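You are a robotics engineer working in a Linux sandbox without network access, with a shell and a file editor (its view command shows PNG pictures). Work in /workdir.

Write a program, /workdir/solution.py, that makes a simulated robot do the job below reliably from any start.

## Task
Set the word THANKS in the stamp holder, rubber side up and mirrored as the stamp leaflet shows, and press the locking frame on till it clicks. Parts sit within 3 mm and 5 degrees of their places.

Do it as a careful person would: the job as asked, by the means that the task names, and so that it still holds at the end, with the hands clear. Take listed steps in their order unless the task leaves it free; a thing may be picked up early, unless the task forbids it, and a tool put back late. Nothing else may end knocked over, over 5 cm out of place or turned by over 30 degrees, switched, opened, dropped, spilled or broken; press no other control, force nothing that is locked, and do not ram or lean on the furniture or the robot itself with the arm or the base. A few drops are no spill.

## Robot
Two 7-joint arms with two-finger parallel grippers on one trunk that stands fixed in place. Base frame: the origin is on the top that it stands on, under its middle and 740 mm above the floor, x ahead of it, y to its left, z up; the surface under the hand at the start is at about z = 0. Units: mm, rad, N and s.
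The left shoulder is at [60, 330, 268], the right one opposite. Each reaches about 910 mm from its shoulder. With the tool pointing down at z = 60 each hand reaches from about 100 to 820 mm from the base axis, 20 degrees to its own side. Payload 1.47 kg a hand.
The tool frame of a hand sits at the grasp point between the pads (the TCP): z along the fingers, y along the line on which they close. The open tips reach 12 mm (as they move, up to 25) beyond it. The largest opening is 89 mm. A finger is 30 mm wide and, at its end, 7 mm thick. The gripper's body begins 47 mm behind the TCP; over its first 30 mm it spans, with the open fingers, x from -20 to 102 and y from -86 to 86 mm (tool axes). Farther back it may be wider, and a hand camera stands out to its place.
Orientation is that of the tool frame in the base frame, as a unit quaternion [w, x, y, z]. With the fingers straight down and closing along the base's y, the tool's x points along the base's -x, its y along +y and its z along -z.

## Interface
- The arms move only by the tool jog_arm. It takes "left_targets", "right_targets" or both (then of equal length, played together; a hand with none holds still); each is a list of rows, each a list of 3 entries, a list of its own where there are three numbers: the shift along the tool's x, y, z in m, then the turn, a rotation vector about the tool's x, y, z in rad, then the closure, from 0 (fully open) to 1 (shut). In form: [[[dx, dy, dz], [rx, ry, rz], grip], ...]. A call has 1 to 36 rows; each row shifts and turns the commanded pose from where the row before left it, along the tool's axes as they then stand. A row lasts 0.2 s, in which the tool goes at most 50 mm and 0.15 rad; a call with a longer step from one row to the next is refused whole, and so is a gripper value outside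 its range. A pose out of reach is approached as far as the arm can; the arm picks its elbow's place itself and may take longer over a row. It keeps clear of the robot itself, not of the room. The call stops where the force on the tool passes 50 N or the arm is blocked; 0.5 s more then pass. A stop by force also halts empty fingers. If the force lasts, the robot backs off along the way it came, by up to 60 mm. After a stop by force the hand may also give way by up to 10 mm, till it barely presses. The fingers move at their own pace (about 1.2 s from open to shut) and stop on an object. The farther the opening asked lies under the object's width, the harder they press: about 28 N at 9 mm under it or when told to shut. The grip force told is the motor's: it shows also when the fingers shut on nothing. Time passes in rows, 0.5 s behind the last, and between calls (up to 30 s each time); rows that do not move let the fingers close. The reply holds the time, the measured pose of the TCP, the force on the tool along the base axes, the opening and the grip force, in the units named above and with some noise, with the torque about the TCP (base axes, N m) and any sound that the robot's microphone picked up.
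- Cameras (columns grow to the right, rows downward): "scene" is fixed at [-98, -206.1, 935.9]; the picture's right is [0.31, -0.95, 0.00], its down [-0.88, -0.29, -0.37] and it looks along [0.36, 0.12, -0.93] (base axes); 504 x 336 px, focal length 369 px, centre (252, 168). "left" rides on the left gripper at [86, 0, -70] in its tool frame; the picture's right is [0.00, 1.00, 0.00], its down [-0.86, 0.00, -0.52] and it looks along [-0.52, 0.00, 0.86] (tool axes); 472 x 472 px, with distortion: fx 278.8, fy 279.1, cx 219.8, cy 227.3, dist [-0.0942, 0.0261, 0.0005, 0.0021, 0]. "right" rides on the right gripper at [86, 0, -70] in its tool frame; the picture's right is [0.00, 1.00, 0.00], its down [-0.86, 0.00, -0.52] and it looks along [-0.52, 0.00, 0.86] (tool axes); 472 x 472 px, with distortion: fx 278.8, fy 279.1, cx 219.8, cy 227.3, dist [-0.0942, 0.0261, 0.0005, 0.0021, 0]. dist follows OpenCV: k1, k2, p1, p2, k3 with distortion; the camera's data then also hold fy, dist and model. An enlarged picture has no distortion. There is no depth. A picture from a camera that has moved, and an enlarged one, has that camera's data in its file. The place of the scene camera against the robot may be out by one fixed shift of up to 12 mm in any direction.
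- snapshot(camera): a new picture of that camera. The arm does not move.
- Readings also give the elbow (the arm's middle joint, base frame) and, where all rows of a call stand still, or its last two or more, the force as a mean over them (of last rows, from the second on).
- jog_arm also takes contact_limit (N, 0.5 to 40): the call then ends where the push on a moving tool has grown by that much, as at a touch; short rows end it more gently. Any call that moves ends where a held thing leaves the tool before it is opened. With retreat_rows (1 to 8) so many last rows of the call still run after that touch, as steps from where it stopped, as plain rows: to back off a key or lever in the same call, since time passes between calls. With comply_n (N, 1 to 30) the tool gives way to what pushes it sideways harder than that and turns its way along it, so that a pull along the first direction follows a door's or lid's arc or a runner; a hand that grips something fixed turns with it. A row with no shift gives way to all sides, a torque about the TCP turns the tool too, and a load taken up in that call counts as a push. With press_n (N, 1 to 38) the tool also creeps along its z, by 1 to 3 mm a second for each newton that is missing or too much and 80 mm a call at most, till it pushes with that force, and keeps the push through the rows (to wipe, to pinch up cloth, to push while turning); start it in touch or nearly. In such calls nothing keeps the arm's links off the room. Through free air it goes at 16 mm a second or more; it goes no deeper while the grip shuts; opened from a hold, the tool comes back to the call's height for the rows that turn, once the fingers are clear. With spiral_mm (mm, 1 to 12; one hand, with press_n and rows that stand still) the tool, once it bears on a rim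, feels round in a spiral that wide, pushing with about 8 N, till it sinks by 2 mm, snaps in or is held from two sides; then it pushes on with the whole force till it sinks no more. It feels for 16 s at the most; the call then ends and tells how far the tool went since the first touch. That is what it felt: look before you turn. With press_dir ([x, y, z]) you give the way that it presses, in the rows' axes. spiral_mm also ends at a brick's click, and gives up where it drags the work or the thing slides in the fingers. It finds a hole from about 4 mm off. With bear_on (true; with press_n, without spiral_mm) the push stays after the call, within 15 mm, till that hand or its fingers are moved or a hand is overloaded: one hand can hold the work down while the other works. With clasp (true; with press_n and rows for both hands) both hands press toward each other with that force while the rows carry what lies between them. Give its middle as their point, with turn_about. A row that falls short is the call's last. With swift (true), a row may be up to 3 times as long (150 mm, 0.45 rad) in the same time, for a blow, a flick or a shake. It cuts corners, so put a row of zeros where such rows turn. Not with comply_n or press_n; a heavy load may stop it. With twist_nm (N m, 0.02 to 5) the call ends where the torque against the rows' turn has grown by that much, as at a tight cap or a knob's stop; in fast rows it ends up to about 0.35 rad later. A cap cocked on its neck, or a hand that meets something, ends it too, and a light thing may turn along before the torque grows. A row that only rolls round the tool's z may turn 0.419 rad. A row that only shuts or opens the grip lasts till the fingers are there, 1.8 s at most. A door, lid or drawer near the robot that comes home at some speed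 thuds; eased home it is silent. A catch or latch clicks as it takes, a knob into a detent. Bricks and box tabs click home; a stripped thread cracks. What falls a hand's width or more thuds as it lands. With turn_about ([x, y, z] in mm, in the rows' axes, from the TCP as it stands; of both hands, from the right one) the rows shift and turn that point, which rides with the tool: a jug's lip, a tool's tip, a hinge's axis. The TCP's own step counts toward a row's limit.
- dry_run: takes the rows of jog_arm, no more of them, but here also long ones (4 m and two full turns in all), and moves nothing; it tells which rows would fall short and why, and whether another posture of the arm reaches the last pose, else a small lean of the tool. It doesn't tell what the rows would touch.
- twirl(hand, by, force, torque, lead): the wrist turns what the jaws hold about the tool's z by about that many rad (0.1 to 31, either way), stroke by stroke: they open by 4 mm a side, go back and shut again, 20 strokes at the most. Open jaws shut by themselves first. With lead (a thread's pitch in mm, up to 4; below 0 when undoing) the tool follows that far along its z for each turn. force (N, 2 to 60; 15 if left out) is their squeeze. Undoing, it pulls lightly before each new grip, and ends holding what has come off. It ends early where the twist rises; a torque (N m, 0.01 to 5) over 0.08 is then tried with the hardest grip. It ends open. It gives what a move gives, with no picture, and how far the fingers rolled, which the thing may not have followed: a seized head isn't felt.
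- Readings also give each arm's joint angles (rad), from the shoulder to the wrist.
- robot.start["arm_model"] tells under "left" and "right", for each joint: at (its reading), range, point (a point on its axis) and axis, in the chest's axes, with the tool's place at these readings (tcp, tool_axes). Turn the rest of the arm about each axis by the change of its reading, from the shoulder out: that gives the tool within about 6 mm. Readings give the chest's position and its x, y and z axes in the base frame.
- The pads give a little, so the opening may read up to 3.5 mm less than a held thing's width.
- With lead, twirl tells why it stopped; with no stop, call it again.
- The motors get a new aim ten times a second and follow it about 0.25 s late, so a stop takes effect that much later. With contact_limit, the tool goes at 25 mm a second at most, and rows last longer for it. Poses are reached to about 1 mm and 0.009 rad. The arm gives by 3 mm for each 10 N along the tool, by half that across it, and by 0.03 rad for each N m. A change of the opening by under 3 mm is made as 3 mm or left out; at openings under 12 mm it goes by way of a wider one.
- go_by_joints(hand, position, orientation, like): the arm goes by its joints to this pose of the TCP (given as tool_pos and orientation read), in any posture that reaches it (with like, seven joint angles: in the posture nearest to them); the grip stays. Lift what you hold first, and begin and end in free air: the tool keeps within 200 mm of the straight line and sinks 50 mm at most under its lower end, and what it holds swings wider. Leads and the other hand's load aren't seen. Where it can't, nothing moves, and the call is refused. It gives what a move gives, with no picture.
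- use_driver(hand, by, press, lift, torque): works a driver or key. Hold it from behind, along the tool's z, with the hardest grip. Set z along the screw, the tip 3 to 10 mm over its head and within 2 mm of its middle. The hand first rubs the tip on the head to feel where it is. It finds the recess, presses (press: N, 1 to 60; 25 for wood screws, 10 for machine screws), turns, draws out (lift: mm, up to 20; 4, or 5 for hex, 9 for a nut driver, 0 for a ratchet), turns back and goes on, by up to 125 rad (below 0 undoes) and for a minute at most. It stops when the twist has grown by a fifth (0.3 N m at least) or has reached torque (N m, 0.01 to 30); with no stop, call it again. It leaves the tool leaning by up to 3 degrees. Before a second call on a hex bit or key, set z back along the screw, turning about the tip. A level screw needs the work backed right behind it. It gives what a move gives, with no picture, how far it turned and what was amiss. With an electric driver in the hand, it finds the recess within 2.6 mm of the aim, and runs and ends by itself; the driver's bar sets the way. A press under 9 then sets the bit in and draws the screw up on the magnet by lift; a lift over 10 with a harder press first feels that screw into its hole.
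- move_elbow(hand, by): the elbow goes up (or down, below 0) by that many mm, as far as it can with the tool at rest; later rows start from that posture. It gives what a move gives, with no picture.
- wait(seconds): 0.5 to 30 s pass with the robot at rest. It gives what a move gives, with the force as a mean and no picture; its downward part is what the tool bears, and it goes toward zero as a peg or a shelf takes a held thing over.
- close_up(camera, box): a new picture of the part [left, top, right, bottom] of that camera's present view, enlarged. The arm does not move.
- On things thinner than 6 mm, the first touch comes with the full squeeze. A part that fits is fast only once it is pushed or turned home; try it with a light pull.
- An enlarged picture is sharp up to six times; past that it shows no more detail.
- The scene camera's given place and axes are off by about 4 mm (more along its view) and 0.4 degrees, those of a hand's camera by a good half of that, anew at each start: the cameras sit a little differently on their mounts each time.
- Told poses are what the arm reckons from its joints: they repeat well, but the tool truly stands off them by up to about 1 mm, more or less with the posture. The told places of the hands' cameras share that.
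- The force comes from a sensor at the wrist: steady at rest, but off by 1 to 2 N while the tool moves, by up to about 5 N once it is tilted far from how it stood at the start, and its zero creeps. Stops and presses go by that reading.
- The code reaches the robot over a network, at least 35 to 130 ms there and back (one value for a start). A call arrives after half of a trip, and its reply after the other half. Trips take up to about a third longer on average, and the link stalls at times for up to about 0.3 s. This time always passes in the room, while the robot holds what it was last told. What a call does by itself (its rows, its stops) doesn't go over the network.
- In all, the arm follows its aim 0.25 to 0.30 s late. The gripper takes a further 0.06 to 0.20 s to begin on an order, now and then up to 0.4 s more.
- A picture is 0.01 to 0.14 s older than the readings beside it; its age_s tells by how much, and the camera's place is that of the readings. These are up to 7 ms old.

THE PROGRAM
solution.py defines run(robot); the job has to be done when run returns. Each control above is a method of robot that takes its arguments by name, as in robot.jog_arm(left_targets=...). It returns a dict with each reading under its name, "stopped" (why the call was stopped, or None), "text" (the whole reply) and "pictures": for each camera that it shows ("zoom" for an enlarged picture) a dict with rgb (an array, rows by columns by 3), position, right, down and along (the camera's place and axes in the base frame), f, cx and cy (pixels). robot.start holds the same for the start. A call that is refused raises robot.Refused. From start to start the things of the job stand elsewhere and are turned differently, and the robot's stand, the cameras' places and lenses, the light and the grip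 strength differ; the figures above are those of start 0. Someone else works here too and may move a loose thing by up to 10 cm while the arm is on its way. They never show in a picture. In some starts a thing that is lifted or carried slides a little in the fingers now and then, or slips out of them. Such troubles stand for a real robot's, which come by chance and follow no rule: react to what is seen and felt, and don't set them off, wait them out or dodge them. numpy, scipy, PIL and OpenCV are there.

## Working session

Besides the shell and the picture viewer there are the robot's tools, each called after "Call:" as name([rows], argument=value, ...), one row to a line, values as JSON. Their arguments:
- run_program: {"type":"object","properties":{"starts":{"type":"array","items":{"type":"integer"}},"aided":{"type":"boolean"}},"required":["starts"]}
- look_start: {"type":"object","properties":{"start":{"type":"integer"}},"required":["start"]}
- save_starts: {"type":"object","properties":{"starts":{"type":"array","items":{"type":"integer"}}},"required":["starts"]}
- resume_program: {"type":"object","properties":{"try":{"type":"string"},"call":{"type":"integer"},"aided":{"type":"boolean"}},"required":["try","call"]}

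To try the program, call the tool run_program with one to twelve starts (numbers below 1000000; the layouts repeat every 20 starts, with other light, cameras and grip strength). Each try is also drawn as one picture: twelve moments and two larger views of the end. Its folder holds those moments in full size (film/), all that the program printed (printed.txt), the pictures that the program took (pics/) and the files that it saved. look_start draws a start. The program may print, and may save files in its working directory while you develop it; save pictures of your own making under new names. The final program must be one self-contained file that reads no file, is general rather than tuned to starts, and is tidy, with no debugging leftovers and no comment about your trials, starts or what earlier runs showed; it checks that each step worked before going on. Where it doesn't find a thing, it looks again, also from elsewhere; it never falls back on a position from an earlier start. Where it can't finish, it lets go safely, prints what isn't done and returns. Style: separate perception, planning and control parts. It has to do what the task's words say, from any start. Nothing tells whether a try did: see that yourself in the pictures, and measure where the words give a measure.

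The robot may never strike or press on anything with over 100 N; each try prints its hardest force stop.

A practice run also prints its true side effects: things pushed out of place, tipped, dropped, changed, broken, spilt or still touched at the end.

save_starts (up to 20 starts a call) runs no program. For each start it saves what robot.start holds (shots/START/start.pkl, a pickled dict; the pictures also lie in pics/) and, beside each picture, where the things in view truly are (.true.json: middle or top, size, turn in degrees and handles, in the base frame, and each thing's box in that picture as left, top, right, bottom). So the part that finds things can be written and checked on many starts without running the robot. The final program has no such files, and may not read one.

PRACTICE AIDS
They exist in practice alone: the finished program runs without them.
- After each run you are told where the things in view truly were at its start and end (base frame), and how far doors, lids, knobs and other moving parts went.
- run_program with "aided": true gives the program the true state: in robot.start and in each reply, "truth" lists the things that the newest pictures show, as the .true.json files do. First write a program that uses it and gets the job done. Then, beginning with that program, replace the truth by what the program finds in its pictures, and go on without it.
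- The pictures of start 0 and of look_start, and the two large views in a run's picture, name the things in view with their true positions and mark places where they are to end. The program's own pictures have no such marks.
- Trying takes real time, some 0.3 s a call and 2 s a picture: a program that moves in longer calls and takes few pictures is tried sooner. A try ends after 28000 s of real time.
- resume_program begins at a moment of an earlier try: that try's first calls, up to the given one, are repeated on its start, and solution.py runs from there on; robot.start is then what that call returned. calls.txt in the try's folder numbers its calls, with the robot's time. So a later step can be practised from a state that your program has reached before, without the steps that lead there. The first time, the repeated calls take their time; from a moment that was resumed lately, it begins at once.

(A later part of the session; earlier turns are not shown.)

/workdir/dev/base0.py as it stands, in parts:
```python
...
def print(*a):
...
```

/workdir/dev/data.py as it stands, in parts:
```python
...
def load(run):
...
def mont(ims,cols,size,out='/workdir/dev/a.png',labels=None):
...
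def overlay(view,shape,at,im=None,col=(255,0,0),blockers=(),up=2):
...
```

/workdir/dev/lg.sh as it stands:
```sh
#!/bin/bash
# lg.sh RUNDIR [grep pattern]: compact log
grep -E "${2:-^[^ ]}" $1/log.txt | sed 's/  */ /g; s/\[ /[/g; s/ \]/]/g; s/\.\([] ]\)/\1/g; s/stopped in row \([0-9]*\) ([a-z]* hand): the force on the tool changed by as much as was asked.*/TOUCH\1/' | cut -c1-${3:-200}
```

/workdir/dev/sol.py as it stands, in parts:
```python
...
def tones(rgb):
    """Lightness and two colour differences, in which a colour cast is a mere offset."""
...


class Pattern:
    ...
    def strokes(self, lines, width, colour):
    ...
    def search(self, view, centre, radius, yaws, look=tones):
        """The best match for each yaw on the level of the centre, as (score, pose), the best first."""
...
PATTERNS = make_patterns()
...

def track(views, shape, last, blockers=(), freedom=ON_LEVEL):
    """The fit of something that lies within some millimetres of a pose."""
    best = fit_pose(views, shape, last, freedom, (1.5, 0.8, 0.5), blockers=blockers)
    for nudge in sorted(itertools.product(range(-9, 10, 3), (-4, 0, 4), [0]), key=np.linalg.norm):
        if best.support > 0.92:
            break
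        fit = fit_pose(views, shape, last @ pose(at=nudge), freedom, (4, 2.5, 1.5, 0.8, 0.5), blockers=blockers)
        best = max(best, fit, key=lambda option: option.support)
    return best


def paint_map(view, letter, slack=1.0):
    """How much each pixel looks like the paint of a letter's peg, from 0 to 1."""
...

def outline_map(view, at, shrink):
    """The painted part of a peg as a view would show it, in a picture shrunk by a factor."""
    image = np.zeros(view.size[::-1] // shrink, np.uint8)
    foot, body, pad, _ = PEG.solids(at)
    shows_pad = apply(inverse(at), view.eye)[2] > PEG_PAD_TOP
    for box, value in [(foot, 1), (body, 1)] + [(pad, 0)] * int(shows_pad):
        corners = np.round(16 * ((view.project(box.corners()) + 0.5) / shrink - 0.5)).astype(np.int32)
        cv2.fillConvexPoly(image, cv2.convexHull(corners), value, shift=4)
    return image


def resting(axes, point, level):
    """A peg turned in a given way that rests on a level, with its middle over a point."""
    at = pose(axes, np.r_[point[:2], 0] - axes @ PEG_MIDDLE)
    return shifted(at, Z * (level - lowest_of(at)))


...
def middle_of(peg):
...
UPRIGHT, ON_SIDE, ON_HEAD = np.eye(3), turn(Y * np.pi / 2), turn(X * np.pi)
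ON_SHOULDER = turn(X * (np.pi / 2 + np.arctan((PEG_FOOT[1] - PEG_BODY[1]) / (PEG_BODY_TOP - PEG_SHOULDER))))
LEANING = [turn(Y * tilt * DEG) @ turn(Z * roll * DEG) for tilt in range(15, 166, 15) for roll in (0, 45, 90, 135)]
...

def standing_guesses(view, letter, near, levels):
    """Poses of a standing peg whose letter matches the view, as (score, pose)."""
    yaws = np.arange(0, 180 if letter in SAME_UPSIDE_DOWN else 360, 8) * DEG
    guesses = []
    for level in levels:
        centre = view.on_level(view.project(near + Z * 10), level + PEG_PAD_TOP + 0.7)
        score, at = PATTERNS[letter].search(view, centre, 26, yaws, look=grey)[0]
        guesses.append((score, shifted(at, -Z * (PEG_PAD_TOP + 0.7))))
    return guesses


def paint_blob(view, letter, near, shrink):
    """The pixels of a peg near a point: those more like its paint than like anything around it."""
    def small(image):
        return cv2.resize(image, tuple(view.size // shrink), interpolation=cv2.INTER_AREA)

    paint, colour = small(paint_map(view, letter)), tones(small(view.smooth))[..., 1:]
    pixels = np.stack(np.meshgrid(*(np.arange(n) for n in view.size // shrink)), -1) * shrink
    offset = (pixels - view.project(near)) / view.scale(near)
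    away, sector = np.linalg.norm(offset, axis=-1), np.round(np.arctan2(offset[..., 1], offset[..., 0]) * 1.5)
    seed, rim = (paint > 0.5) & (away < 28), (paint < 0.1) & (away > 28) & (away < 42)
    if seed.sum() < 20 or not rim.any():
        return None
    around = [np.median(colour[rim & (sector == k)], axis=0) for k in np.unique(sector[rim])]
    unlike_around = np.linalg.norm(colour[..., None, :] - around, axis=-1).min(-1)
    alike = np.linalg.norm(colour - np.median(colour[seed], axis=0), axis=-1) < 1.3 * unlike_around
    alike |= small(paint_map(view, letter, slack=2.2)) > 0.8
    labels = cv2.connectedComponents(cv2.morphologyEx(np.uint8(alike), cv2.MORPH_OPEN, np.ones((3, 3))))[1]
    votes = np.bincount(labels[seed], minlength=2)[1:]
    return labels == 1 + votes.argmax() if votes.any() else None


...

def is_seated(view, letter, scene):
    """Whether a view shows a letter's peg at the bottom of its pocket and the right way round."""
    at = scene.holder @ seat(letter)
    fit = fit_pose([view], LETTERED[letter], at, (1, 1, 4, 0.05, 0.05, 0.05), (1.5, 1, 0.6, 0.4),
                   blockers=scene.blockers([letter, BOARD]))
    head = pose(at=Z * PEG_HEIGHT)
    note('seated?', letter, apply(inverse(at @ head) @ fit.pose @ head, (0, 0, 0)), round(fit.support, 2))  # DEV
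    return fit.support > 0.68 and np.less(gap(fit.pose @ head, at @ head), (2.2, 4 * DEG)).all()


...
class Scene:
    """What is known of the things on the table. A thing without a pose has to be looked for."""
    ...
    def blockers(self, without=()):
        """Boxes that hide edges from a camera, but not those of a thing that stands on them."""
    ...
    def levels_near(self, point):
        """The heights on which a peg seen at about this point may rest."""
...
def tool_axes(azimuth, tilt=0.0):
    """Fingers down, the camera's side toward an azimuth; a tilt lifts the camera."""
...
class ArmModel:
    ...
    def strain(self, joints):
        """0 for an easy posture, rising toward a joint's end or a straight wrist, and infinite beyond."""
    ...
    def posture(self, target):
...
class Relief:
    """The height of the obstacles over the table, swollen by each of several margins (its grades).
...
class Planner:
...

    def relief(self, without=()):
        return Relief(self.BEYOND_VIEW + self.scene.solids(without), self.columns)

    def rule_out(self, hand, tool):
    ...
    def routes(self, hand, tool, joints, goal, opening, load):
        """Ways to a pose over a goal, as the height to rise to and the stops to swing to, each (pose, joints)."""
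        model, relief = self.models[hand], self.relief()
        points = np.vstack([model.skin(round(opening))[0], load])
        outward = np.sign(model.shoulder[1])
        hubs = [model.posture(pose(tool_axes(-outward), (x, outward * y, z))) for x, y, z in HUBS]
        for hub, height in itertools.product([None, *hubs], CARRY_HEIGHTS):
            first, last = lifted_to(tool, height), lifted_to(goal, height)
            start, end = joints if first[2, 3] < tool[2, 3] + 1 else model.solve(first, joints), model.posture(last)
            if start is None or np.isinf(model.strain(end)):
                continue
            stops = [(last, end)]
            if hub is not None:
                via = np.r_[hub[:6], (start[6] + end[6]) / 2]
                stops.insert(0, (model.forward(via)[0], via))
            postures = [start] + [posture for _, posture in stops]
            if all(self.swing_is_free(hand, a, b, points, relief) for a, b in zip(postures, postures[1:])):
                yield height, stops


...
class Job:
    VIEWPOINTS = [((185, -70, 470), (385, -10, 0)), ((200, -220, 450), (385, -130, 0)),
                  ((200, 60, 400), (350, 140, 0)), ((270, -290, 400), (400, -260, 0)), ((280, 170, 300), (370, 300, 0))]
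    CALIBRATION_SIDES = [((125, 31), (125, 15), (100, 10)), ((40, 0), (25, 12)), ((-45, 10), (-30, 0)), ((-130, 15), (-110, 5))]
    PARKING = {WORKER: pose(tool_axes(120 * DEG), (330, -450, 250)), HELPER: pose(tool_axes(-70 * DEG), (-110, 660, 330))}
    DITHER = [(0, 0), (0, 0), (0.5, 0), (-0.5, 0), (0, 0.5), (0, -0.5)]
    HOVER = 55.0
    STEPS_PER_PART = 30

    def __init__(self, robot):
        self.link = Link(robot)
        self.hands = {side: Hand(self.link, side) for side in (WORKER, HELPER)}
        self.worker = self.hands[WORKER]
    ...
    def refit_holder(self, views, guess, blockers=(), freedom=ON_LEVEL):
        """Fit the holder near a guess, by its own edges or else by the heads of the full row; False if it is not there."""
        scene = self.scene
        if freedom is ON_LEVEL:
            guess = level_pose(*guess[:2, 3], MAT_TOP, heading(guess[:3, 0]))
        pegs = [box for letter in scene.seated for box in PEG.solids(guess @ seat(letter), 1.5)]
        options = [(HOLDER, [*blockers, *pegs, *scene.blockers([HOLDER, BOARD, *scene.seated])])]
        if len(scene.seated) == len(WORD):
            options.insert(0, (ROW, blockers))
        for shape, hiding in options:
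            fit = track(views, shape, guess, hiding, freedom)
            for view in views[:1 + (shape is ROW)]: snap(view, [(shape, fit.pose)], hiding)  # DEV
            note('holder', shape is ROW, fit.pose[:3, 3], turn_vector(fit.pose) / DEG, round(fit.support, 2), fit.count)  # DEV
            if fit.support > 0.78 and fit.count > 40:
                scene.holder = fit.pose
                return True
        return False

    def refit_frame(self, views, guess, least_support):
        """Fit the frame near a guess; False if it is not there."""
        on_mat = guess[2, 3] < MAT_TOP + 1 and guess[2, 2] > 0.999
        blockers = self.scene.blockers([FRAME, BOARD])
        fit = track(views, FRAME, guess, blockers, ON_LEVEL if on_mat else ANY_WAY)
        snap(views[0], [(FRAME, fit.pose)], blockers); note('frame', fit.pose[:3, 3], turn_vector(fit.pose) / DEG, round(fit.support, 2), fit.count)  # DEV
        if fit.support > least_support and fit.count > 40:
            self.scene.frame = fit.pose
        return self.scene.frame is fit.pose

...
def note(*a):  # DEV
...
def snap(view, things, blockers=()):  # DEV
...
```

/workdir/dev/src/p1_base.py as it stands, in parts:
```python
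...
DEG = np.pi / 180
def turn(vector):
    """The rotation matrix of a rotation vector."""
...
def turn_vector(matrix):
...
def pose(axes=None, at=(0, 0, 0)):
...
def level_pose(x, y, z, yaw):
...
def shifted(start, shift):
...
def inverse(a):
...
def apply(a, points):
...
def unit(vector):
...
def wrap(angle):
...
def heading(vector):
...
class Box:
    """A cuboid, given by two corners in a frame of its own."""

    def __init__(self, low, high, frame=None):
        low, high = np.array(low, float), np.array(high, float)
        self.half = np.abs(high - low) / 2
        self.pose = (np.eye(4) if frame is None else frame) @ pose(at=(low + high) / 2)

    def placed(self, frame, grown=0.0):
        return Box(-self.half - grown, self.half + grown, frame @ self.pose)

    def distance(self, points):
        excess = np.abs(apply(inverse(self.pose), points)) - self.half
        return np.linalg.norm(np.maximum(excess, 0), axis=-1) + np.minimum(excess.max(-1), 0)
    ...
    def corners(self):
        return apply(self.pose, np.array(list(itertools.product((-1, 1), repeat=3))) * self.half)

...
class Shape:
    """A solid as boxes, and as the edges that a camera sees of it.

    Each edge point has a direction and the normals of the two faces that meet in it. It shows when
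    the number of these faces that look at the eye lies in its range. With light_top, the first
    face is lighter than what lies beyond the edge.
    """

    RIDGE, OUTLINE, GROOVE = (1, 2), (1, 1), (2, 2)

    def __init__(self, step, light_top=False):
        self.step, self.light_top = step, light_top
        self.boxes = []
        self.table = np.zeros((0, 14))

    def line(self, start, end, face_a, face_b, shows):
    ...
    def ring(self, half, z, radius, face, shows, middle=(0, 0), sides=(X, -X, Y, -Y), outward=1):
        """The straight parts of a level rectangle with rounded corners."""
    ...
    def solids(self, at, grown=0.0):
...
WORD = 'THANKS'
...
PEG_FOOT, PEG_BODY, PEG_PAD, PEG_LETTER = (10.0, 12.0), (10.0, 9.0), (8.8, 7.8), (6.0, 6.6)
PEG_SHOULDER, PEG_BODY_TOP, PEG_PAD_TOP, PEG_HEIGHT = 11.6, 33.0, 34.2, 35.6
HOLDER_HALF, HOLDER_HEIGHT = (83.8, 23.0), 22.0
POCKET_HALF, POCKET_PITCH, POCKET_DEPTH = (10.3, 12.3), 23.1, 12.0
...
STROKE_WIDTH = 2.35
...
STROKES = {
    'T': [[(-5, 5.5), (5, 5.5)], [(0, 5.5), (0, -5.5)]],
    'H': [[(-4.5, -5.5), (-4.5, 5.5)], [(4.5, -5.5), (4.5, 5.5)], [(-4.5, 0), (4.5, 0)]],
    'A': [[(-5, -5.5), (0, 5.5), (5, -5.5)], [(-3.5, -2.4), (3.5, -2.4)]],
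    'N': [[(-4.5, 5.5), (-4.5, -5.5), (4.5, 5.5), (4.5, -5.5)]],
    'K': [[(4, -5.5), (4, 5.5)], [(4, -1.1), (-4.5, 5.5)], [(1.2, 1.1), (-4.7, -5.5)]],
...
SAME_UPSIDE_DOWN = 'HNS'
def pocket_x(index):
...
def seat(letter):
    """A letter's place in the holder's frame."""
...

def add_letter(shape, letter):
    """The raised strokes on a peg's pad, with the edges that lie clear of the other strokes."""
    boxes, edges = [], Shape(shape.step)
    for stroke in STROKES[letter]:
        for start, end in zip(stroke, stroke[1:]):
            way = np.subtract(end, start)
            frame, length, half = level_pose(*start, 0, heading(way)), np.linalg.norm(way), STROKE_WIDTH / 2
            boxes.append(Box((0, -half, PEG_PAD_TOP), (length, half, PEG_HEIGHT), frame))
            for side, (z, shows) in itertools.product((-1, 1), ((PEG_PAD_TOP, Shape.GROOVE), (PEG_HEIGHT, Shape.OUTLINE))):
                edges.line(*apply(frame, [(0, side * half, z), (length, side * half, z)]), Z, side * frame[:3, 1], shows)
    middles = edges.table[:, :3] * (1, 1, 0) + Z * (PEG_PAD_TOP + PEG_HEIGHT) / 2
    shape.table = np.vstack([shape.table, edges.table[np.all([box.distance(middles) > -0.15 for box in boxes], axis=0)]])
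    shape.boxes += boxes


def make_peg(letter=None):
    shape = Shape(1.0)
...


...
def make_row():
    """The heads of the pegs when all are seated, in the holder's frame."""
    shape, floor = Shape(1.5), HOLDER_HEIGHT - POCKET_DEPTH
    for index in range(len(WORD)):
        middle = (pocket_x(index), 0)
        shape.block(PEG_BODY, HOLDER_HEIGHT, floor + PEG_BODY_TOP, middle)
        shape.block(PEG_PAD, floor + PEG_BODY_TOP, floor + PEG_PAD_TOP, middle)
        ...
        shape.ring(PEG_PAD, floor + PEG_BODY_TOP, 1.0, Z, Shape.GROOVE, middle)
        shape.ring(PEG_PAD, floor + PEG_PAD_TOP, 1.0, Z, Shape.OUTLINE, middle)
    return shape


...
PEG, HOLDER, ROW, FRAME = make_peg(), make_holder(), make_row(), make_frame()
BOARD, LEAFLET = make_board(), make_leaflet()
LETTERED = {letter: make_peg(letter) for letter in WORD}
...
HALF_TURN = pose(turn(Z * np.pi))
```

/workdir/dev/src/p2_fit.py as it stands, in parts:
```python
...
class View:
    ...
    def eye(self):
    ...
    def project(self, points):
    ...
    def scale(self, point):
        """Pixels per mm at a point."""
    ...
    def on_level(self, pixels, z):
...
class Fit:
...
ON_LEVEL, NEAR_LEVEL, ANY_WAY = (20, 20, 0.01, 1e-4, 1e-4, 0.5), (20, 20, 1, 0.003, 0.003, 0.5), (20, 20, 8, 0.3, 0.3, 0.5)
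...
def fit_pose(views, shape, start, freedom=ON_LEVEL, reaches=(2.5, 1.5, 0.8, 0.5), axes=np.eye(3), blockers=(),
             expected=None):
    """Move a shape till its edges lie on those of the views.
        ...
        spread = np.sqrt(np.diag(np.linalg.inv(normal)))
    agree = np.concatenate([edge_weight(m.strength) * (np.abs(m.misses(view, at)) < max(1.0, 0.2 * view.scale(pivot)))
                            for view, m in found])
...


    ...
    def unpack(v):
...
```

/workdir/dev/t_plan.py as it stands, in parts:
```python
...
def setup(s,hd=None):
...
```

View /workdir/dev/a.png

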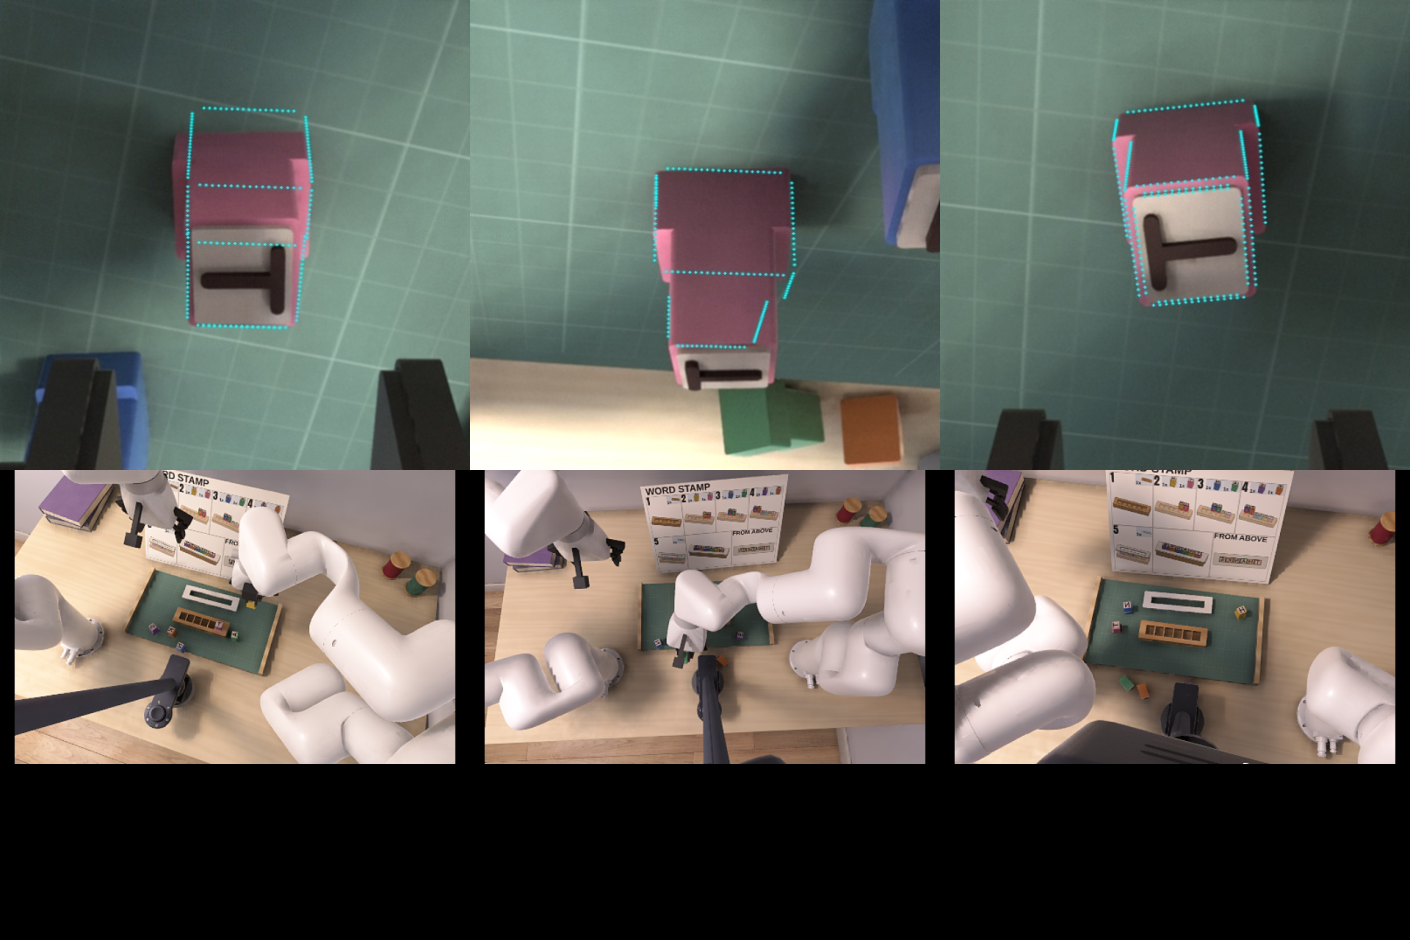

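```bash
cd /workdir/runs; for s in 0 7 9 11 14 3; do echo "== $s"; grep -E 'swing l|no route left|jog l' 021_start$s/log.txt | sed 's/  */ /g; s/head pan.*//' | head -4 | cut -c1-200; done; head -8 021_start0/log.txt | cut -c1-200; cd ../dev; cat > t8.py <<'E'
import sys; sys.path.insert(0,'/workdir/dev')
from data import *; from sol import *
np.set_printoptions(precision=2,suppress=True,linewidth=200)
for f in sorted(glob.glob('/workdir/runs/021_start11/peg*.pkl'))[:12]:
    v,L,near,sv=pickle.load(open(f,'rb')); sc=Scene(); vars(sc).update(sv); v=unpack(v)
    if L!='T': continue
    lv=sc.levels_near(near); g=standing_guesses(v,L,near,lv)
    print(f[-10:],near,lv,[(round(s,2),a[:3,3].round(1)) for s,a in g],[round(fit_pose([v],LETTERED[L],a,ON_LEVEL,(1.5,.8,.5),blockers=sc.blockers([L])).support,2) for s,a in g])
E
python3 t8.py; cat t_plan.py | head -40
```

```text
== 0
 jog l 3 {} [289.5 98.7 329. ] q [ 0.89 -0.52 -0.08 2.24 -0.04 1.43 -2.31] F [0.0, -0.4, -0.2] op 88.70 None 
== 7
 jog l 3 {} [289.7 261.1 307.4] q [ 1.09 -1. -0.47 2.46 -0.4 1.62 -2.34] F [0.0, 0.3, 0.1] op 88.80 None 
== 9
 jog l 3 {} [289.6 261.5 343.5] q [ 1.31 -1.06 -0.52 2.33 -0.46 1.77 -2.2 ] F [0.1, 0.2, -0.1] op 89.00 None 
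 jog l 1 {} [290.3 261.4 343.6] q [ 1.31 -1.05 -0.52 2.33 -0.46 1.77 -2.21] F [0.4, -0.2, -0.3] op 89.00 None 
 swing l [294.5 -15.7 126.8] q [ 0.78 0.3 0.03 1.97 0.3 1.34 -2.66] [-0.03 0. 0.03 -0.01 -0.01 0. 0.01] None 
 swing l [213.2 24.7 161. ] q [ 1.07 -0.35 0.04 2.6 0.01 0.89 -0.75] [-0.03 -0. 0.04 0.01 0.01 -0.01 -0.01] None 
== 11
 jog l 1 {} [290.3 424.3 361.4] q [-0.9 -0.83 0.29 2.29 0.21 1.65 2.46] F [0.5, -0.3, -0.1] op 88.80 None 
== 14
 jog l 4 {} [290.4 231.2 290.1] q [ 0.71 -0.83 -0.21 2.52 -0.16 1.44 -2.55] F [0.2, -0.2, 0.1] op 88.80 None 
== 3
 jog l 3 {} [289.9 114.7 345.8] q [ 0.96 -0.56 -0.15 2.21 -0.08 1.49 -2.3 ] F [0.0, 0.0, -0.2] op 88.80 None 
  jog r 3 {} [ 289.3 -266.3  311.3] q [ 1.14 -1.04 -0.5   2.45 -0.43  1.66 -2.31] F [0.0, 0.4, -0.1] op 88.70 None 
  jog l 3 {} [289.5  98.7 329. ] q [ 0.89 -0.52 -0.08  2.24 -0.04  1.43 -2.31] F [0.0, -0.4, -0.2] op 88.70 None 
  jog r 1 {} [ 289.8 -266.2  311.3] q [ 1.15 -1.03 -0.5   2.45 -0.43  1.66 -2.31] F [0.2, 0.3, -0.3] op 88.70 None 
  jog r 2 {} [ 289.4 -266.4  360.8] q [ 1.18 -0.98 -0.46  2.29 -0.39  1.77 -2.31] F [-0.1, -0.1, -0.1] op 88.70 None 
  swing r [259.6 -58.8 388.6] q [ 0.81 -0.44 -0.    2.01  0.17  1.6  -2.38] [ 0. -0. -0.  0. -0. -0.  0.] None 
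bar True 0.88 [205.94   1.09  32.  ]
  snap 0
holder False [206.19   0.34  10.  ] [  0.     0.   -89.87] 0.80 464
peg000.pkl [207.04 187.23  22.  ] [np.float64(10.0)] [(0.81, array([206.3, 192.6,  10. ]))] [0.79]
peg006.pkl [206.13 192.78  27.8 ] [np.float64(10.0)] [(0.58, array([205.4, 192.8,  10. ]))] [0.85]
peg007.pkl [209.4  194.63  21.02] [np.float64(10.0)] [(0.39, array([216.9, 190.6,  10. ]))] [0.07]
peg008.pkl [196.01 192.36  20.  ] [np.float64(10.0)] [(0.69, array([205.4, 192.9,  10. ]))] [0.86]
peg009.pkl [205.05 193.12  27.8 ] [np.float64(10.0)] [(0.57, array([204.9, 192.7,  10. ]))] [0.87]
peg010.pkl [207.13 187.07  22.  ] [np.float64(10.0)] [(0.81, array([206.2, 192.9,  10. ]))] [0.76]
import sys,time,json; sys.path.insert(0,'/workdir/dev')
from data import *; from sol import *
np.set_printoptions(precision=1,suppress=True,linewidth=200)
def truth(s):
    T={}
    for f in glob.glob(f'/workdir/shots/{s}/pics/*.true.json'):
        d=json.load(open(f)); d=d if isinstance(d,list) else d.get('things',d)
        for t in d: T[t['name']]=t
    return T
def toolof(st,h):
    q=st[h+'_orientation']; return pose(Rotation.from_quat([*q[1:],q[0]]).as_matrix(),st[h+'_tool_pos'])
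def setup(s,hd=None):
    st=pickle.load(open(f'/workdir/shots/{s}/start.pkl','rb')); T=truth(s); sc=Scene()
    sc.board=true_level(T['stamp project board']); sc.leaflet=true_level(T['stamp leaflet'])@pose(at=(0,-96.5,0)); sc.holder=true_level(T['stamp holder']); sc.frame=true_level(T['locking frame'])
    for L,n in NAMES.items():
        t=T.get(n+' letter peg')
        if t is None: continue
        if not t['tilt']: sc.loose[L]=true_level(t)
        else:
            rest=ON_SIDE if t['tilt']==90 else ON_SHOULDER
            top=np.radians(t['yaw'])+(np.pi if hd else 0)
            sc.loose[L]=resting(turn(Z*(top-heading(rest[:,2])))@rest,np.array(t['centre']),0)
    chest=pose(np.transpose(st['chest axes']),st['chest position'])
    M={h:ArmModel(st['arm_model'][h],chest,inverse(toolof(st,h))@View(st['pictures'][h]).told) for h in ('right','left')}
    return sc,Planner(sc,M),st
def show(g,peg):
    w=peg@g.tool; l,a=lean_and_azimuth(w[:3,:3]); tip=apply(g.tool,(0,0,25))
    return '%s az%.0f tilt%.0f tip%s w%.0f/%.0f'%(g.hand[0],a/DEG,np.degrees(np.arcsin(w[2,0])),tip.round().astype(int),g.width,g.opening)
if __name__=='__main__':
  for s in map(int,sys.argv[2:]):
    sc,P,st=setup(s,int(sys.argv[1])); print('start',s)
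    for L in WORD:
        if L not in sc.loose: sc.seated.add(L); continue
        o=[]; t0=time.time()
        for k in range(4):
            peg=sc.loose[L]; g=next(P.grasps_for_pocket(L,peg),None)
            if g: o.append('IN '+show(g,peg)); break
            for up in (True,False):
                g=next(P.grasps_for_moving(L,peg,up),None)
                if g: break
```

```bash
cd /workdir/dev; cat > t9.py <<'E'
from t_plan import *
np.set_printoptions(precision=2)
for s in (0,3,11,14,5,12):
    sc,P,st=setup(s)
    for h in ('left','right'):
        m=P.models[h]; j=m.posture(Job.PARKING[h]); print(s,h,m.shoulder.round(),m.zero,'park',j,m.strain(j))
print(m.range.T)
E
python3 t9.py; ../dev/lg.sh ../runs/021_start19 '^(hover|MISHAP|no route|set down|held|  dry|  declined|room|survey|holder|bar|frame|PLUNGE|PUSH|seated)' 170 | awk '/seated. S/{f=1} f' | tail -n +7 | head -40
```

```text
0 left [ 60. 330. 268.] [ 0.86 -0.29 -0.2   2.04 -0.06  1.39 -2.46] park [-2.04 -0.37 -0.    2.11 -0.    1.39  3.02] inf
0 right [  60. -330.  268.] [ 1.26 -0.8  -0.73  2.26 -0.5   1.54 -2.42] park [-0.42 -0.63 -0.    2.53 -0.    1.24 -2.51] 0.05741042303851873
3 left [ 60. 330. 268.] [ 0.94 -0.34 -0.28  2.03 -0.09  1.44 -2.45] park [-2.05 -0.37 -0.    2.11 -0.    1.39  3.02] inf
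3 right [  60. -330.  268.] [ 1.36 -0.62 -0.84  2.26 -0.46  1.35 -2.41] park [-0.42 -0.63 -0.    2.53 -0.    1.24 -2.51] 0.05766204011686227
11 left [ 60. 330. 268.] [-0.91 -0.73  0.36  2.23  0.23  1.6   2.51] park [-2.05 -0.37  0.    2.11 -0.    1.39  3.02] inf
11 right [  60. -330.  268.] [ 0.88 -0.07  0.1   1.92  0.01  1.29 -2.17] park [-0.42 -0.63  0.    2.53  0.    1.24 -2.51] 0.05896632468779639
14 left [ 60. 330. 268.] [ 0.73 -0.45 -0.37  2.29 -0.17  1.28 -2.7 ] park [-2.05 -0.36 -0.    2.11 -0.    1.4   3.01] inf
14 right [  60. -330.  268.] [ 0.82 -0.25 -0.14  1.92 -0.04  1.47 -2.46] park [-0.42 -0.63 -0.    2.53 -0.    1.24 -2.51] 0.05794116060235843
5 left [ 60. 330. 268.] [ 0.77 -0.31 -0.13  2.08 -0.04  1.36 -2.49] park [-2.04 -0.37 -0.    2.11 -0.    1.4   3.02] inf
5 right [  60. -330.  268.] [ 1.35 -0.65 -0.82  2.26 -0.47  1.38 -2.41] park [-0.42 -0.63 -0.    2.53 -0.    1.24 -2.51] 0.05809270447813286
12 left [ 60. 330. 268.] [ 1.07 -0.49 -0.41  2.1  -0.19  1.5  -2.42] park [-2.05 -0.37 -0.    2.11 -0.    1.39  3.02] inf
12 right [  60. -330.  268.] [ 1.01 -0.35 -0.35  2.17 -0.12  1.3  -2.43] park [-0.42 -0.63 -0.    2.53 -0.    1.24 -2.51] 0.05770235280591096
[[-3.05 -2.02 -3.05 -0.05 -3.05 -1.66 -3.05]
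 [ 3.05  2.06  3.05  3.16  3.05  3.11  3.05]]
seated? N [-0.06 -0.02 0.56] 0.87
seated? K [-0.22 -0.25 0.63] 1.00
seated? S [0.01 0.42 0.87] 0.90
frame [396.03 -0.65 10] [0 -0 -87.88] 1.00 509
held [0.14 0.83 -0.29] [0.21 0.08 -0.01] 0.73 580
held [0 -0.01 -0.01] [0.1 -0.03 -0.01] 0.73 580
held [-0.02 -0 0.01] [0.04 0.01 -0.01] 0.76 580
holder True [310.3 0.06 9.96] [0.05 0.05 -89.86] 0.71 532
holder False [310.17 -0.05 10.23] [-0.04 -0.03 -89.94] 0.00 0
MISHAP the holder is no longer where it was
MISHAP the right arm was stopped on its way: stopped (right hand): the held thing left the tool; the commanded pose is now the measured one
bar True 0.57 [453.46 1.95 32]
holder True [309.98 -0.77 10] [0 0 -90.04] 0.50 480
holder False [309.66 -0.73 10] [0 0 -89.96] 0.93 200
bar False 0.45 [353.38 -3.36 26]
frame [352.21 -2.73 10] [-0 0 -90.04] 0.56 360
frame [314.96 3.82 12.11] [18.18 -2.14 -88.06] 0.63 312
survey {} [309.66 -0.73 10] 1
 declined go_by_joints was refused: it found no way there; nothing moved
 declined go_by_joints was refused: it found no way there; nothing moved
 declined go_by_joints was refused: it found no way there; nothing moved
 declined go_by_joints was refused: it found no way there; nothing moved
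no route right [269.86 79.52 316.81] [0.82 -0.44 -0.01 2.01 0.17 1.6 -2.38]
bar False 0.29 [425.8 -193.79 26]
frame [310.94 -3.66 22.8] [-12.69 -12.66 -89.63] 0.97 42
survey {} [309.66 -0.73 10] 0
 declined go_by_joints was refused: it found no way there; nothing moved
 declined go_by_joints was refused: it found no way there; nothing moved
 declined go_by_joints was refused: it found no way there; nothing moved
 declined go_by_joints was refused: it found no way there; nothing moved
no route right [310.98 5.65 109.98] [0.79 -0.72 -0 2.67 0 1.19 -1.52]
 declined go_by_joints was refused: it found no way there; nothing moved
 declined go_by_joints was refused: it found no way there; nothing moved
 declined go_by_joints was refused: it found no way there; nothing moved
 declined go_by_joints was refused: it found no way there; nothing moved
no route right [311.09 28.71 103.31] [0.79 -0.74 -0 2.51 0 1.37 -1.52]
frame [310.14 -0.4 16.58] [-0.45 0.33 -89.98] 0.86 175
frame [310.35 -3.84 16.26] [0.83 -0.84 -89.96] 0.90 218
held [0.8 1.15 0.51] [-0.1 -0.03 0.02] 0.45 580
MISHAP the held part does not lie in the fingers as it should
```

```bash
cd /workdir/runs; grep -B2 -E '^(holder True|frame|held \[ 0.8 )' 021_start19/log.txt | grep -E 'snap|^holder|^frame|^held' | tail -n +1 | sed 's/  */ /g' | cut -c1-60 | head -24 | tr '\n' ';'; ls 021_start19/snap* | wc -l
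```

```text
 snap 1;frame [400.68 1.88 10. ] [ 0. -0. -88.02] 0.93 533; snap 3;frame [395.74 -0.87 10. ] [ 0. -0. -87.87] 0.99 533; snap 31;frame [396.01 -0.94 10. ] [ 0. -0. -87.88] 0.98 533; snap 58; snap 59;holder True [310.46 0.18 10.53] [ -0.05 -0. -90.15] 0.65 609; snap 61; snap 62;holder True [310.33 0.03 10.11] [ 0.03 0.04 -90.13] 0.71 172; snap 64;frame [396.03 -0.65 10. ] [ 0. -0. -87.88] 1.00 509; snap 71; snap 72;holder True [310.3 0.06 9.96] [ 0.05 0.05 -89.86] 0.71 532; snap 74;holder True [309.98 -0.77 10. ] [ 0. 0. -90.04] 0.50 480; snap 76;frame [352.21 -2.73 10. ] [ -0. 0. -90.04] 0.56 360; snap 77;frame [314.96 3.82 12.11] [ 18.18 -2.14 -88.06] 0.63 312; snap 78;138
```

```bash
cd /workdir/runs; python3 - <<'E'
import sys; sys.path.insert(0,'/workdir/dev')
from data import *
ims=[cv2.imread('021_start19/snap%03d.jpg'%int(k))[:,:,::-1] for k in (58,69,70,71,72,76,77,78)]
mont(ims,4,380)
E
```

```text
(no output)
```

View /workdir/dev/a.png

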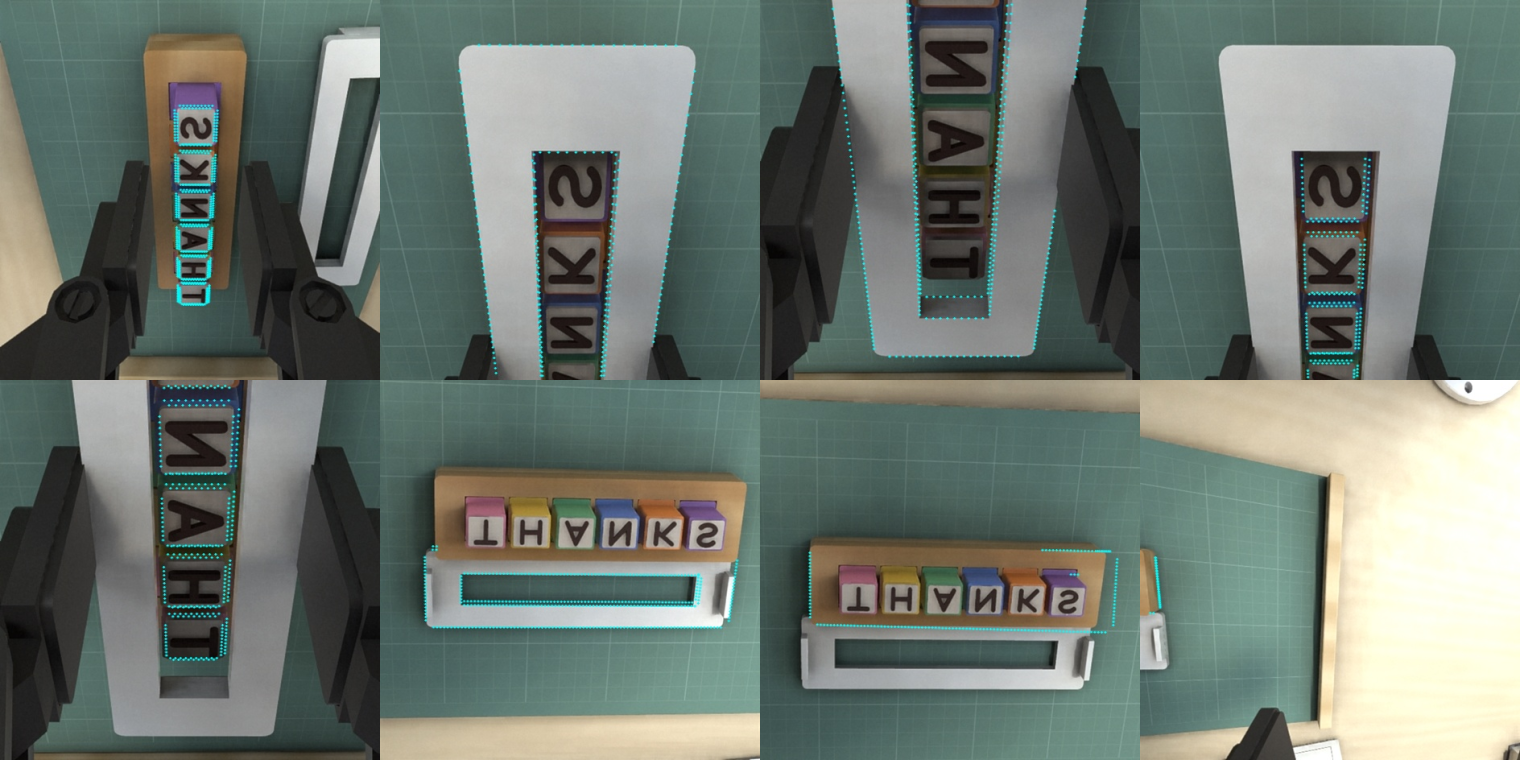

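```bash
cd /workdir/dev; cat > ed.py <<'E'
import os
os.chdir('/workdir/dev')
P1,P2,P3,P4,P5,P6,P7=['src/'+n for n in 'p1_base.py p2_fit.py p3_find.py p4_scene.py p5_plan.py p6_control.py p7_job.py'.split()]
def sub(p,a,b):
    s=open(p).read(); assert s.count(a)==1,(p,a,s.count(a)); open(p,'w').write(s.replace(a,b))
def cut(p,a,b,new):
    s=open(p).read(); i=s.index(a); j=s.index(b,i) if b else len(s); open(p,'w').write(s[:i]+new+s[j:])
E
python3 - <<'E'
from ed import *
sub(P7,"pose(tool_axes(-70 * DEG), (-110, 660, 330))","pose(tool_axes(0), (-110, 660, 330))")
cut(P3,'def paint_blob(','def is_seated(','''class Blob:
    """The pixels of a peg near a point: those more like its paint than like anything around it."""

    def __init__(self, view, letter, near):
        self.view, self.near, self.shrink = view, near, max(1, int(view.scale(near) / 1.5))
        size = view.size // self.shrink

        def small(image):
            return cv2.resize(image, tuple(size), interpolation=cv2.INTER_AREA)

        paint, colour = small(paint_map(view, letter)), tones(small(view.smooth))[..., 1:]
        pixels = np.stack(np.meshgrid(*(np.arange(n) for n in size)), -1) * self.shrink
        offset = (pixels - view.project(near)) / view.scale(near)
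        away, sector = np.linalg.norm(offset, axis=-1), np.round(np.arctan2(offset[..., 1], offset[..., 0]) * 1.5)
        seed, rim = (paint > 0.5) & (away < 28), (paint < 0.1) & (away > 28) & (away < 42)
        self.mask = np.zeros_like(seed)
        if seed.sum() >= 20 and rim.any():
            around = [np.median(colour[rim & (sector == k)], axis=0) for k in np.unique(sector[rim])]
            unlike_around = np.linalg.norm(colour[..., None, :] - around, axis=-1).min(-1)
            alike = np.linalg.norm(colour - np.median(colour[seed], axis=0), axis=-1) < 1.3 * unlike_around
            alike |= small(paint_map(view, letter, slack=2.2)) > 0.8
            labels = cv2.connectedComponents(cv2.morphologyEx(np.uint8(alike), cv2.MORPH_OPEN, np.ones((3, 3))))[1]
            votes = np.bincount(labels[seed], minlength=2)[1:]
            self.mask = (labels == 1 + votes.argmax()) & votes.any()

    def outline(self, at):
        """The painted part of a peg in a pose, as the view would show it."""
        image = np.zeros(self.mask.shape, np.uint8)
        foot, body, pad, _ = PEG.boxes
        shows_pad = apply(inverse(at), self.view.eye)[2] > PEG_PAD_TOP
        for box, value in [(foot, 1), (body, 1)] + [(pad, 0)] * int(shows_pad):
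            corners = (self.view.project(apply(at, box.corners())) + 0.5) / self.shrink - 0.5
            cv2.fillConvexPoly(image, cv2.convexHull(np.round(16 * corners).astype(np.int32)), value, shift=4)
        return image > 0

    def overlap(self, at):
        outline = self.outline(at)
        return (outline & self.mask).sum() / max((outline | self.mask).sum(), 1)

    def centre_of(self, mask):
        moments = cv2.moments(np.uint8(mask))
        return (np.array([moments['m10'], moments['m01']]) / max(moments['m00'], 1) + 0.5) * self.shrink - 0.5

    def guesses(self, rests, levels):
        """The poses that best match the blob, two for each way to rest and each level, the best first."""
        guesses, centre = [], self.centre_of(self.mask)
        for level, rest in itertools.product(levels if self.mask.any() else (), rests):
            middle = self.view.on_level(centre, middle_of(resting(rest, self.near, level))[2])
            options = []
            for yaw in np.arange(0, 360, 10) * DEG:
                at = resting(turn(Z * yaw) @ rest, middle, level)
                at = shifted(at, middle - self.view.on_level(self.centre_of(self.outline(at)), middle[2]))
                options.append((self.overlap(at), yaw, at))
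            options.sort(key=lambda option: -option[0])
            guesses += [options[0], next(option for option in options if abs(wrap(option[1] - options[0][1])) > 60 * DEG)]
        return [at for score, _, at in sorted(guesses, key=lambda guess: -guess[0]) if score > 0.5]


def find_peg(view, letter, near, scene):
    """The fit of a letter's peg near a point, whether it stands, lies or leans on something; or None."""
    levels, blockers, blob = scene.levels_near(near), scene.blockers([letter]), Blob(view, letter, near)
    options = []

    def consider(guesses, freedom, reaches, handicap=0.0):
        for at in guesses:
            shows_letter = unit(apply(inverse(at), view.eye) - Z * PEG_HEIGHT)[2] > 0.35
            for start in (at, at @ HALF_TURN) if shows_letter and letter not in SAME_UPSIDE_DOWN else (at,):
                fit = fit_pose([view], LETTERED[letter] if shows_letter else PEG, start, freedom, reaches, blockers=blockers)
                if fit.support > 0.4 and fit.count > 40:
                    misfit = min(scene.misfit(fit.pose), 15)
                    options.append((fit.support + blob.overlap(fit.pose) - 0.02 * misfit - handicap, fit))

    def best_rating():
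        return max((rating for rating, _ in options), default=0.0)

    standing = standing_guesses(view, letter, near, levels)
    consider(standing, ON_LEVEL, (1.5, 0.8, 0.5))
    if not any(fit.support > 0.7 for _, fit in options):
        consider(blob.guesses((UPRIGHT, ON_SIDE, ON_SHOULDER, ON_HEAD), levels), ON_LEVEL, (3, 2, 1.2, 0.6))
    if best_rating() < 1.45 and len(levels) > 1:
        consider(standing + blob.guesses(LEANING, [np.mean(levels)])[:24], ANY_WAY, (3, 2, 1.2, 0.8, 0.5), 0.15)
    note('  peg', letter, [(round(r, 2), round(f.support, 2), int(np.degrees(np.arccos(min(1, f.pose[2, 2]))))) for r, f in sorted(options, key=lambda o: -o[0])[:3]])  # DEV
    return max(options, key=lambda option: option[0])[1] if best_rating() > 0.95 else None


''')
cut(P3,'def outline_map(','def resting(','')
cut(P3,'def standing_guesses(','class Blob','''def standing_guesses(view, letter, near, levels):
    """Poses of a standing peg whose letter matches the view."""
    yaws = np.arange(0, 180 if letter in SAME_UPSIDE_DOWN else 360, 8) * DEG
    guesses = []
    for level in levels:
        centre = view.on_level(view.project(near + Z * 10), level + PEG_PAD_TOP + 0.7)
        score, at = PATTERNS[letter].search(view, centre, 26, yaws, look=grey)[0]
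        if score > 0.45:
            guesses.append(shifted(at, -Z * (PEG_PAD_TOP + 0.7)))
    return guesses


''')
sub(P1,'''        self.pose = (np.eye(4) if frame is None else frame) @ pose(at=(low + high) / 2)
''','''        self.pose = (np.eye(4) if frame is None else frame) @ pose(at=(low + high) / 2)
''')
sub(P1,"return apply(self.pose, np.array(list(itertools.product((-1, 1), repeat=3))) * self.half)","return apply(self.pose, self.SIGNS * self.half)")
sub(P1,'''in a frame of its own."""

''','''in a frame of its own."""

    SIGNS = np.array(list(itertools.product((-1, 1), repeat=3)))

''')
# shape slack, lettered row
sub(P1,'''    def __init__(self, step, light_top=False):
        self.step, self.light_top = step, light_top
''','''    def __init__(self, step, light_top=False, play=0.2):
        self.step, self.light_top, self.play = step, light_top, play
''')
sub(P1,'''    face is lighter than what lies beyond the edge.
''','''    face is lighter than what lies beyond the edge. A real edge may lie off by the shape's play.
''')
sub(P2,"< max(1.0, 0.2 * view.scale(pivot)))","< max(1.0, shape.play * view.scale(pivot)))")
cut(P1,'def add_letter(','def make_peg','''def add_letter(shape, letter, at=np.eye(4)):
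    """The raised strokes on a peg's pad, with the edges that lie clear of the other strokes."""
    boxes, edges = [], Shape(shape.step)
    for stroke in STROKES[letter]:
        for start, end in zip(stroke, stroke[1:]):
            way = np.subtract(end, start)
            frame, length, half = at @ level_pose(*start, 0, heading(way)), np.linalg.norm(way), STROKE_WIDTH / 2
            boxes.append(Box((0, -half, PEG_PAD_TOP - 1), (length, half, PEG_HEIGHT + 1), frame))
            for side, (z, shows) in itertools.product((-1, 1), ((PEG_PAD_TOP, Shape.GROOVE), (PEG_HEIGHT, Shape.OUTLINE))):
                edges.line(*apply(frame, [(0, side * half, z), (length, side * half, z)]), Z, side * frame[:3, 1], shows)
    clear = np.all([box.distance(edges.table[:, :3]) > -0.15 for box in boxes], axis=0)
    shape.table = np.vstack([shape.table, edges.table[clear]])
    shape.boxes += [Box(-box.half + Z, box.half - Z, box.pose) for box in boxes]


''')
sub(P1,'''    shape, floor = Shape(1.5), HOLDER_HEIGHT - POCKET_DEPTH
    for index in range(len(WORD)):
        middle = (pocket_x(index), 0)
''','''    shape, floor = Shape(1.5, play=0.45), HOLDER_HEIGHT - POCKET_DEPTH
    for index, letter in enumerate(WORD):
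        middle = (pocket_x(index), 0)
        add_letter(shape, letter, seat(letter))
''')
sub(P1,'''        shape.ring(PEG_PAD, floor + PEG_PAD_TOP, 1.0, Z, Shape.OUTLINE, middle)''','''        shape.ring(PEG_PAD, floor + PEG_PAD_TOP, 1.0, Z, Shape.RIDGE, middle)''')
sub(P3,"def track(views, shape, last, blockers=(), freedom=ON_LEVEL):","def track(views, shape, last, blockers=(), freedom=ON_LEVEL, enough=0.92):")
sub(P3,"if best.support > 0.92:","if best.support > enough or best.count == 0:")
cut(P7,"        options = [(HOLDER, [*blockers","    def refit_frame(",'''        options = [(HOLDER, [*blockers, *pegs, *scene.blockers([HOLDER, BOARD, *scene.seated])], 0.78, 120)]
        if len(scene.seated) == len(WORD):
            options.append((ROW, blockers, 0.62, 200))
        for shape, hiding, least_support, least_count in options:
            fit = track(views, shape, guess, hiding, freedom, least_support + 0.14)
            for view in views[:1 + (shape is ROW)]: snap(view, [(shape, fit.pose)], hiding)  # DEV
            note('holder', shape is ROW, fit.pose[:3, 3], turn_vector(fit.pose) / DEG, round(fit.support, 2), fit.count)  # DEV
            if fit.support > least_support and fit.count > least_count:
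                scene.holder = fit.pose
                return True
        return False

''')
sub(P7,"if fit.support > least_support and fit.count > 40:\n            self.scene.frame","if fit.support > least_support and fit.count > 200:\n            self.scene.frame")
# routes: robot's own columns get a smaller margin
sub(P5,'''    def relief(self, without=()):
        return Relief(self.BEYOND_VIEW + self.scene.solids(without), self.columns)
''','''    def relief(self, without=(), slimmed=0):
        return Relief(self.BEYOND_VIEW + self.scene.solids(without), [(at, radius - slimmed, top) for at, radius, top in self.columns])
''')
sub(P5,"        model, relief = self.models[hand], self.relief()\n        points = np.vstack","        model, relief = self.models[hand], self.relief(slimmed=16)\n        points = np.vstack")
E
./build.sh; cat > t_peg2.py <<'E'
import sys,time; sys.path.insert(0,'/workdir/dev')
from data import *; from sol import *
import sol
np.set_printoptions(precision=2,suppress=True,linewidth=200)
last=[]
sol.note=lambda *a: last.append(a[-1])
ims=[];lab=[];R=[];seen=set()
for f in sorted(glob.glob('/workdir/runs/'+sys.argv[1]+'/peg*.pkl')):
    v,L,near,sv=pickle.load(open(f,'rb')); sc=Scene(); vars(sc).update(sv); v=unpack(v)
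    k=(f.split('/')[-2],L,*np.round(near/15),*np.round(v.eye/30))
    if k in seen: continue
    seen.add(k); t0=time.time(); fit=find_peg(v,L,near,sc); o=last[-1]
    R.append((o[0][0] if o else 0,time.time()-t0))
    if not o or o[0][0]<1.5 or o[0][2] not in (0,90,98,180,89,97):
        print(f.split('/')[-2][9:],f[-7:-4],L,[tuple(map(float,x)) for x in o[:2]],round(R[-1][1],1)); ims.append(overlay(v,PEG,fit.pose,col=(0,255,255)) if fit else np.clip(v.rgb,0,255).astype('u1')); lab.append(f.split('/')[-2][9:]+' '+f[-7:-4]+L)
R=np.array(R); print(len(R),np.percentile(R[:,0],[10,30,50,90]),R[:,1].mean())
if ims: mont(ims[:24],6,250,labels=lab)
E
timeout 570 python3 t_peg2.py '021_*'
```

```text
0 003 H [(1.49, 0.83, 0.0), (0.91, 0.6, 0.0)] 0.3
0 004 A [(1.49, 0.87, 0.0), (1.35, 0.74, 0.0)] 0.3
0 012 H [(1.36, 0.79, 0.0), (1.31, 0.9, 0.0)] 1.3
0 028 K [] 1.8
11 006 T [(1.45, 0.85, 0.0), (1.4, 0.8, 0.0)] 0.2
11 008 T [(1.39, 0.86, 0.0), (1.34, 0.82, 0.0)] 0.2
13 005 K [] 1.8
13 006 K [] 1.8
13 007 K [] 1.8
14 004 K [] 1.8
14 005 K [] 1.8
14 006 K [] 1.8
14 007 K [(1.42, 0.79, 0.0), (1.33, 0.71, 0.0)] 1.6
14 040 K [] 1.8
14 041 K [] 1.8
14 085 K [(1.34, 0.8, 0.0), (1.26, 0.71, 0.0)] 1.6
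19 005 K [] 1.8
3 066 K [] 1.8
9 051 N [(1.26, 0.5, 89.0), (1.13, 0.48, 90.0)] 0.4
119 [1.32 1.65 1.73 1.85] 0.4608474619248334
```

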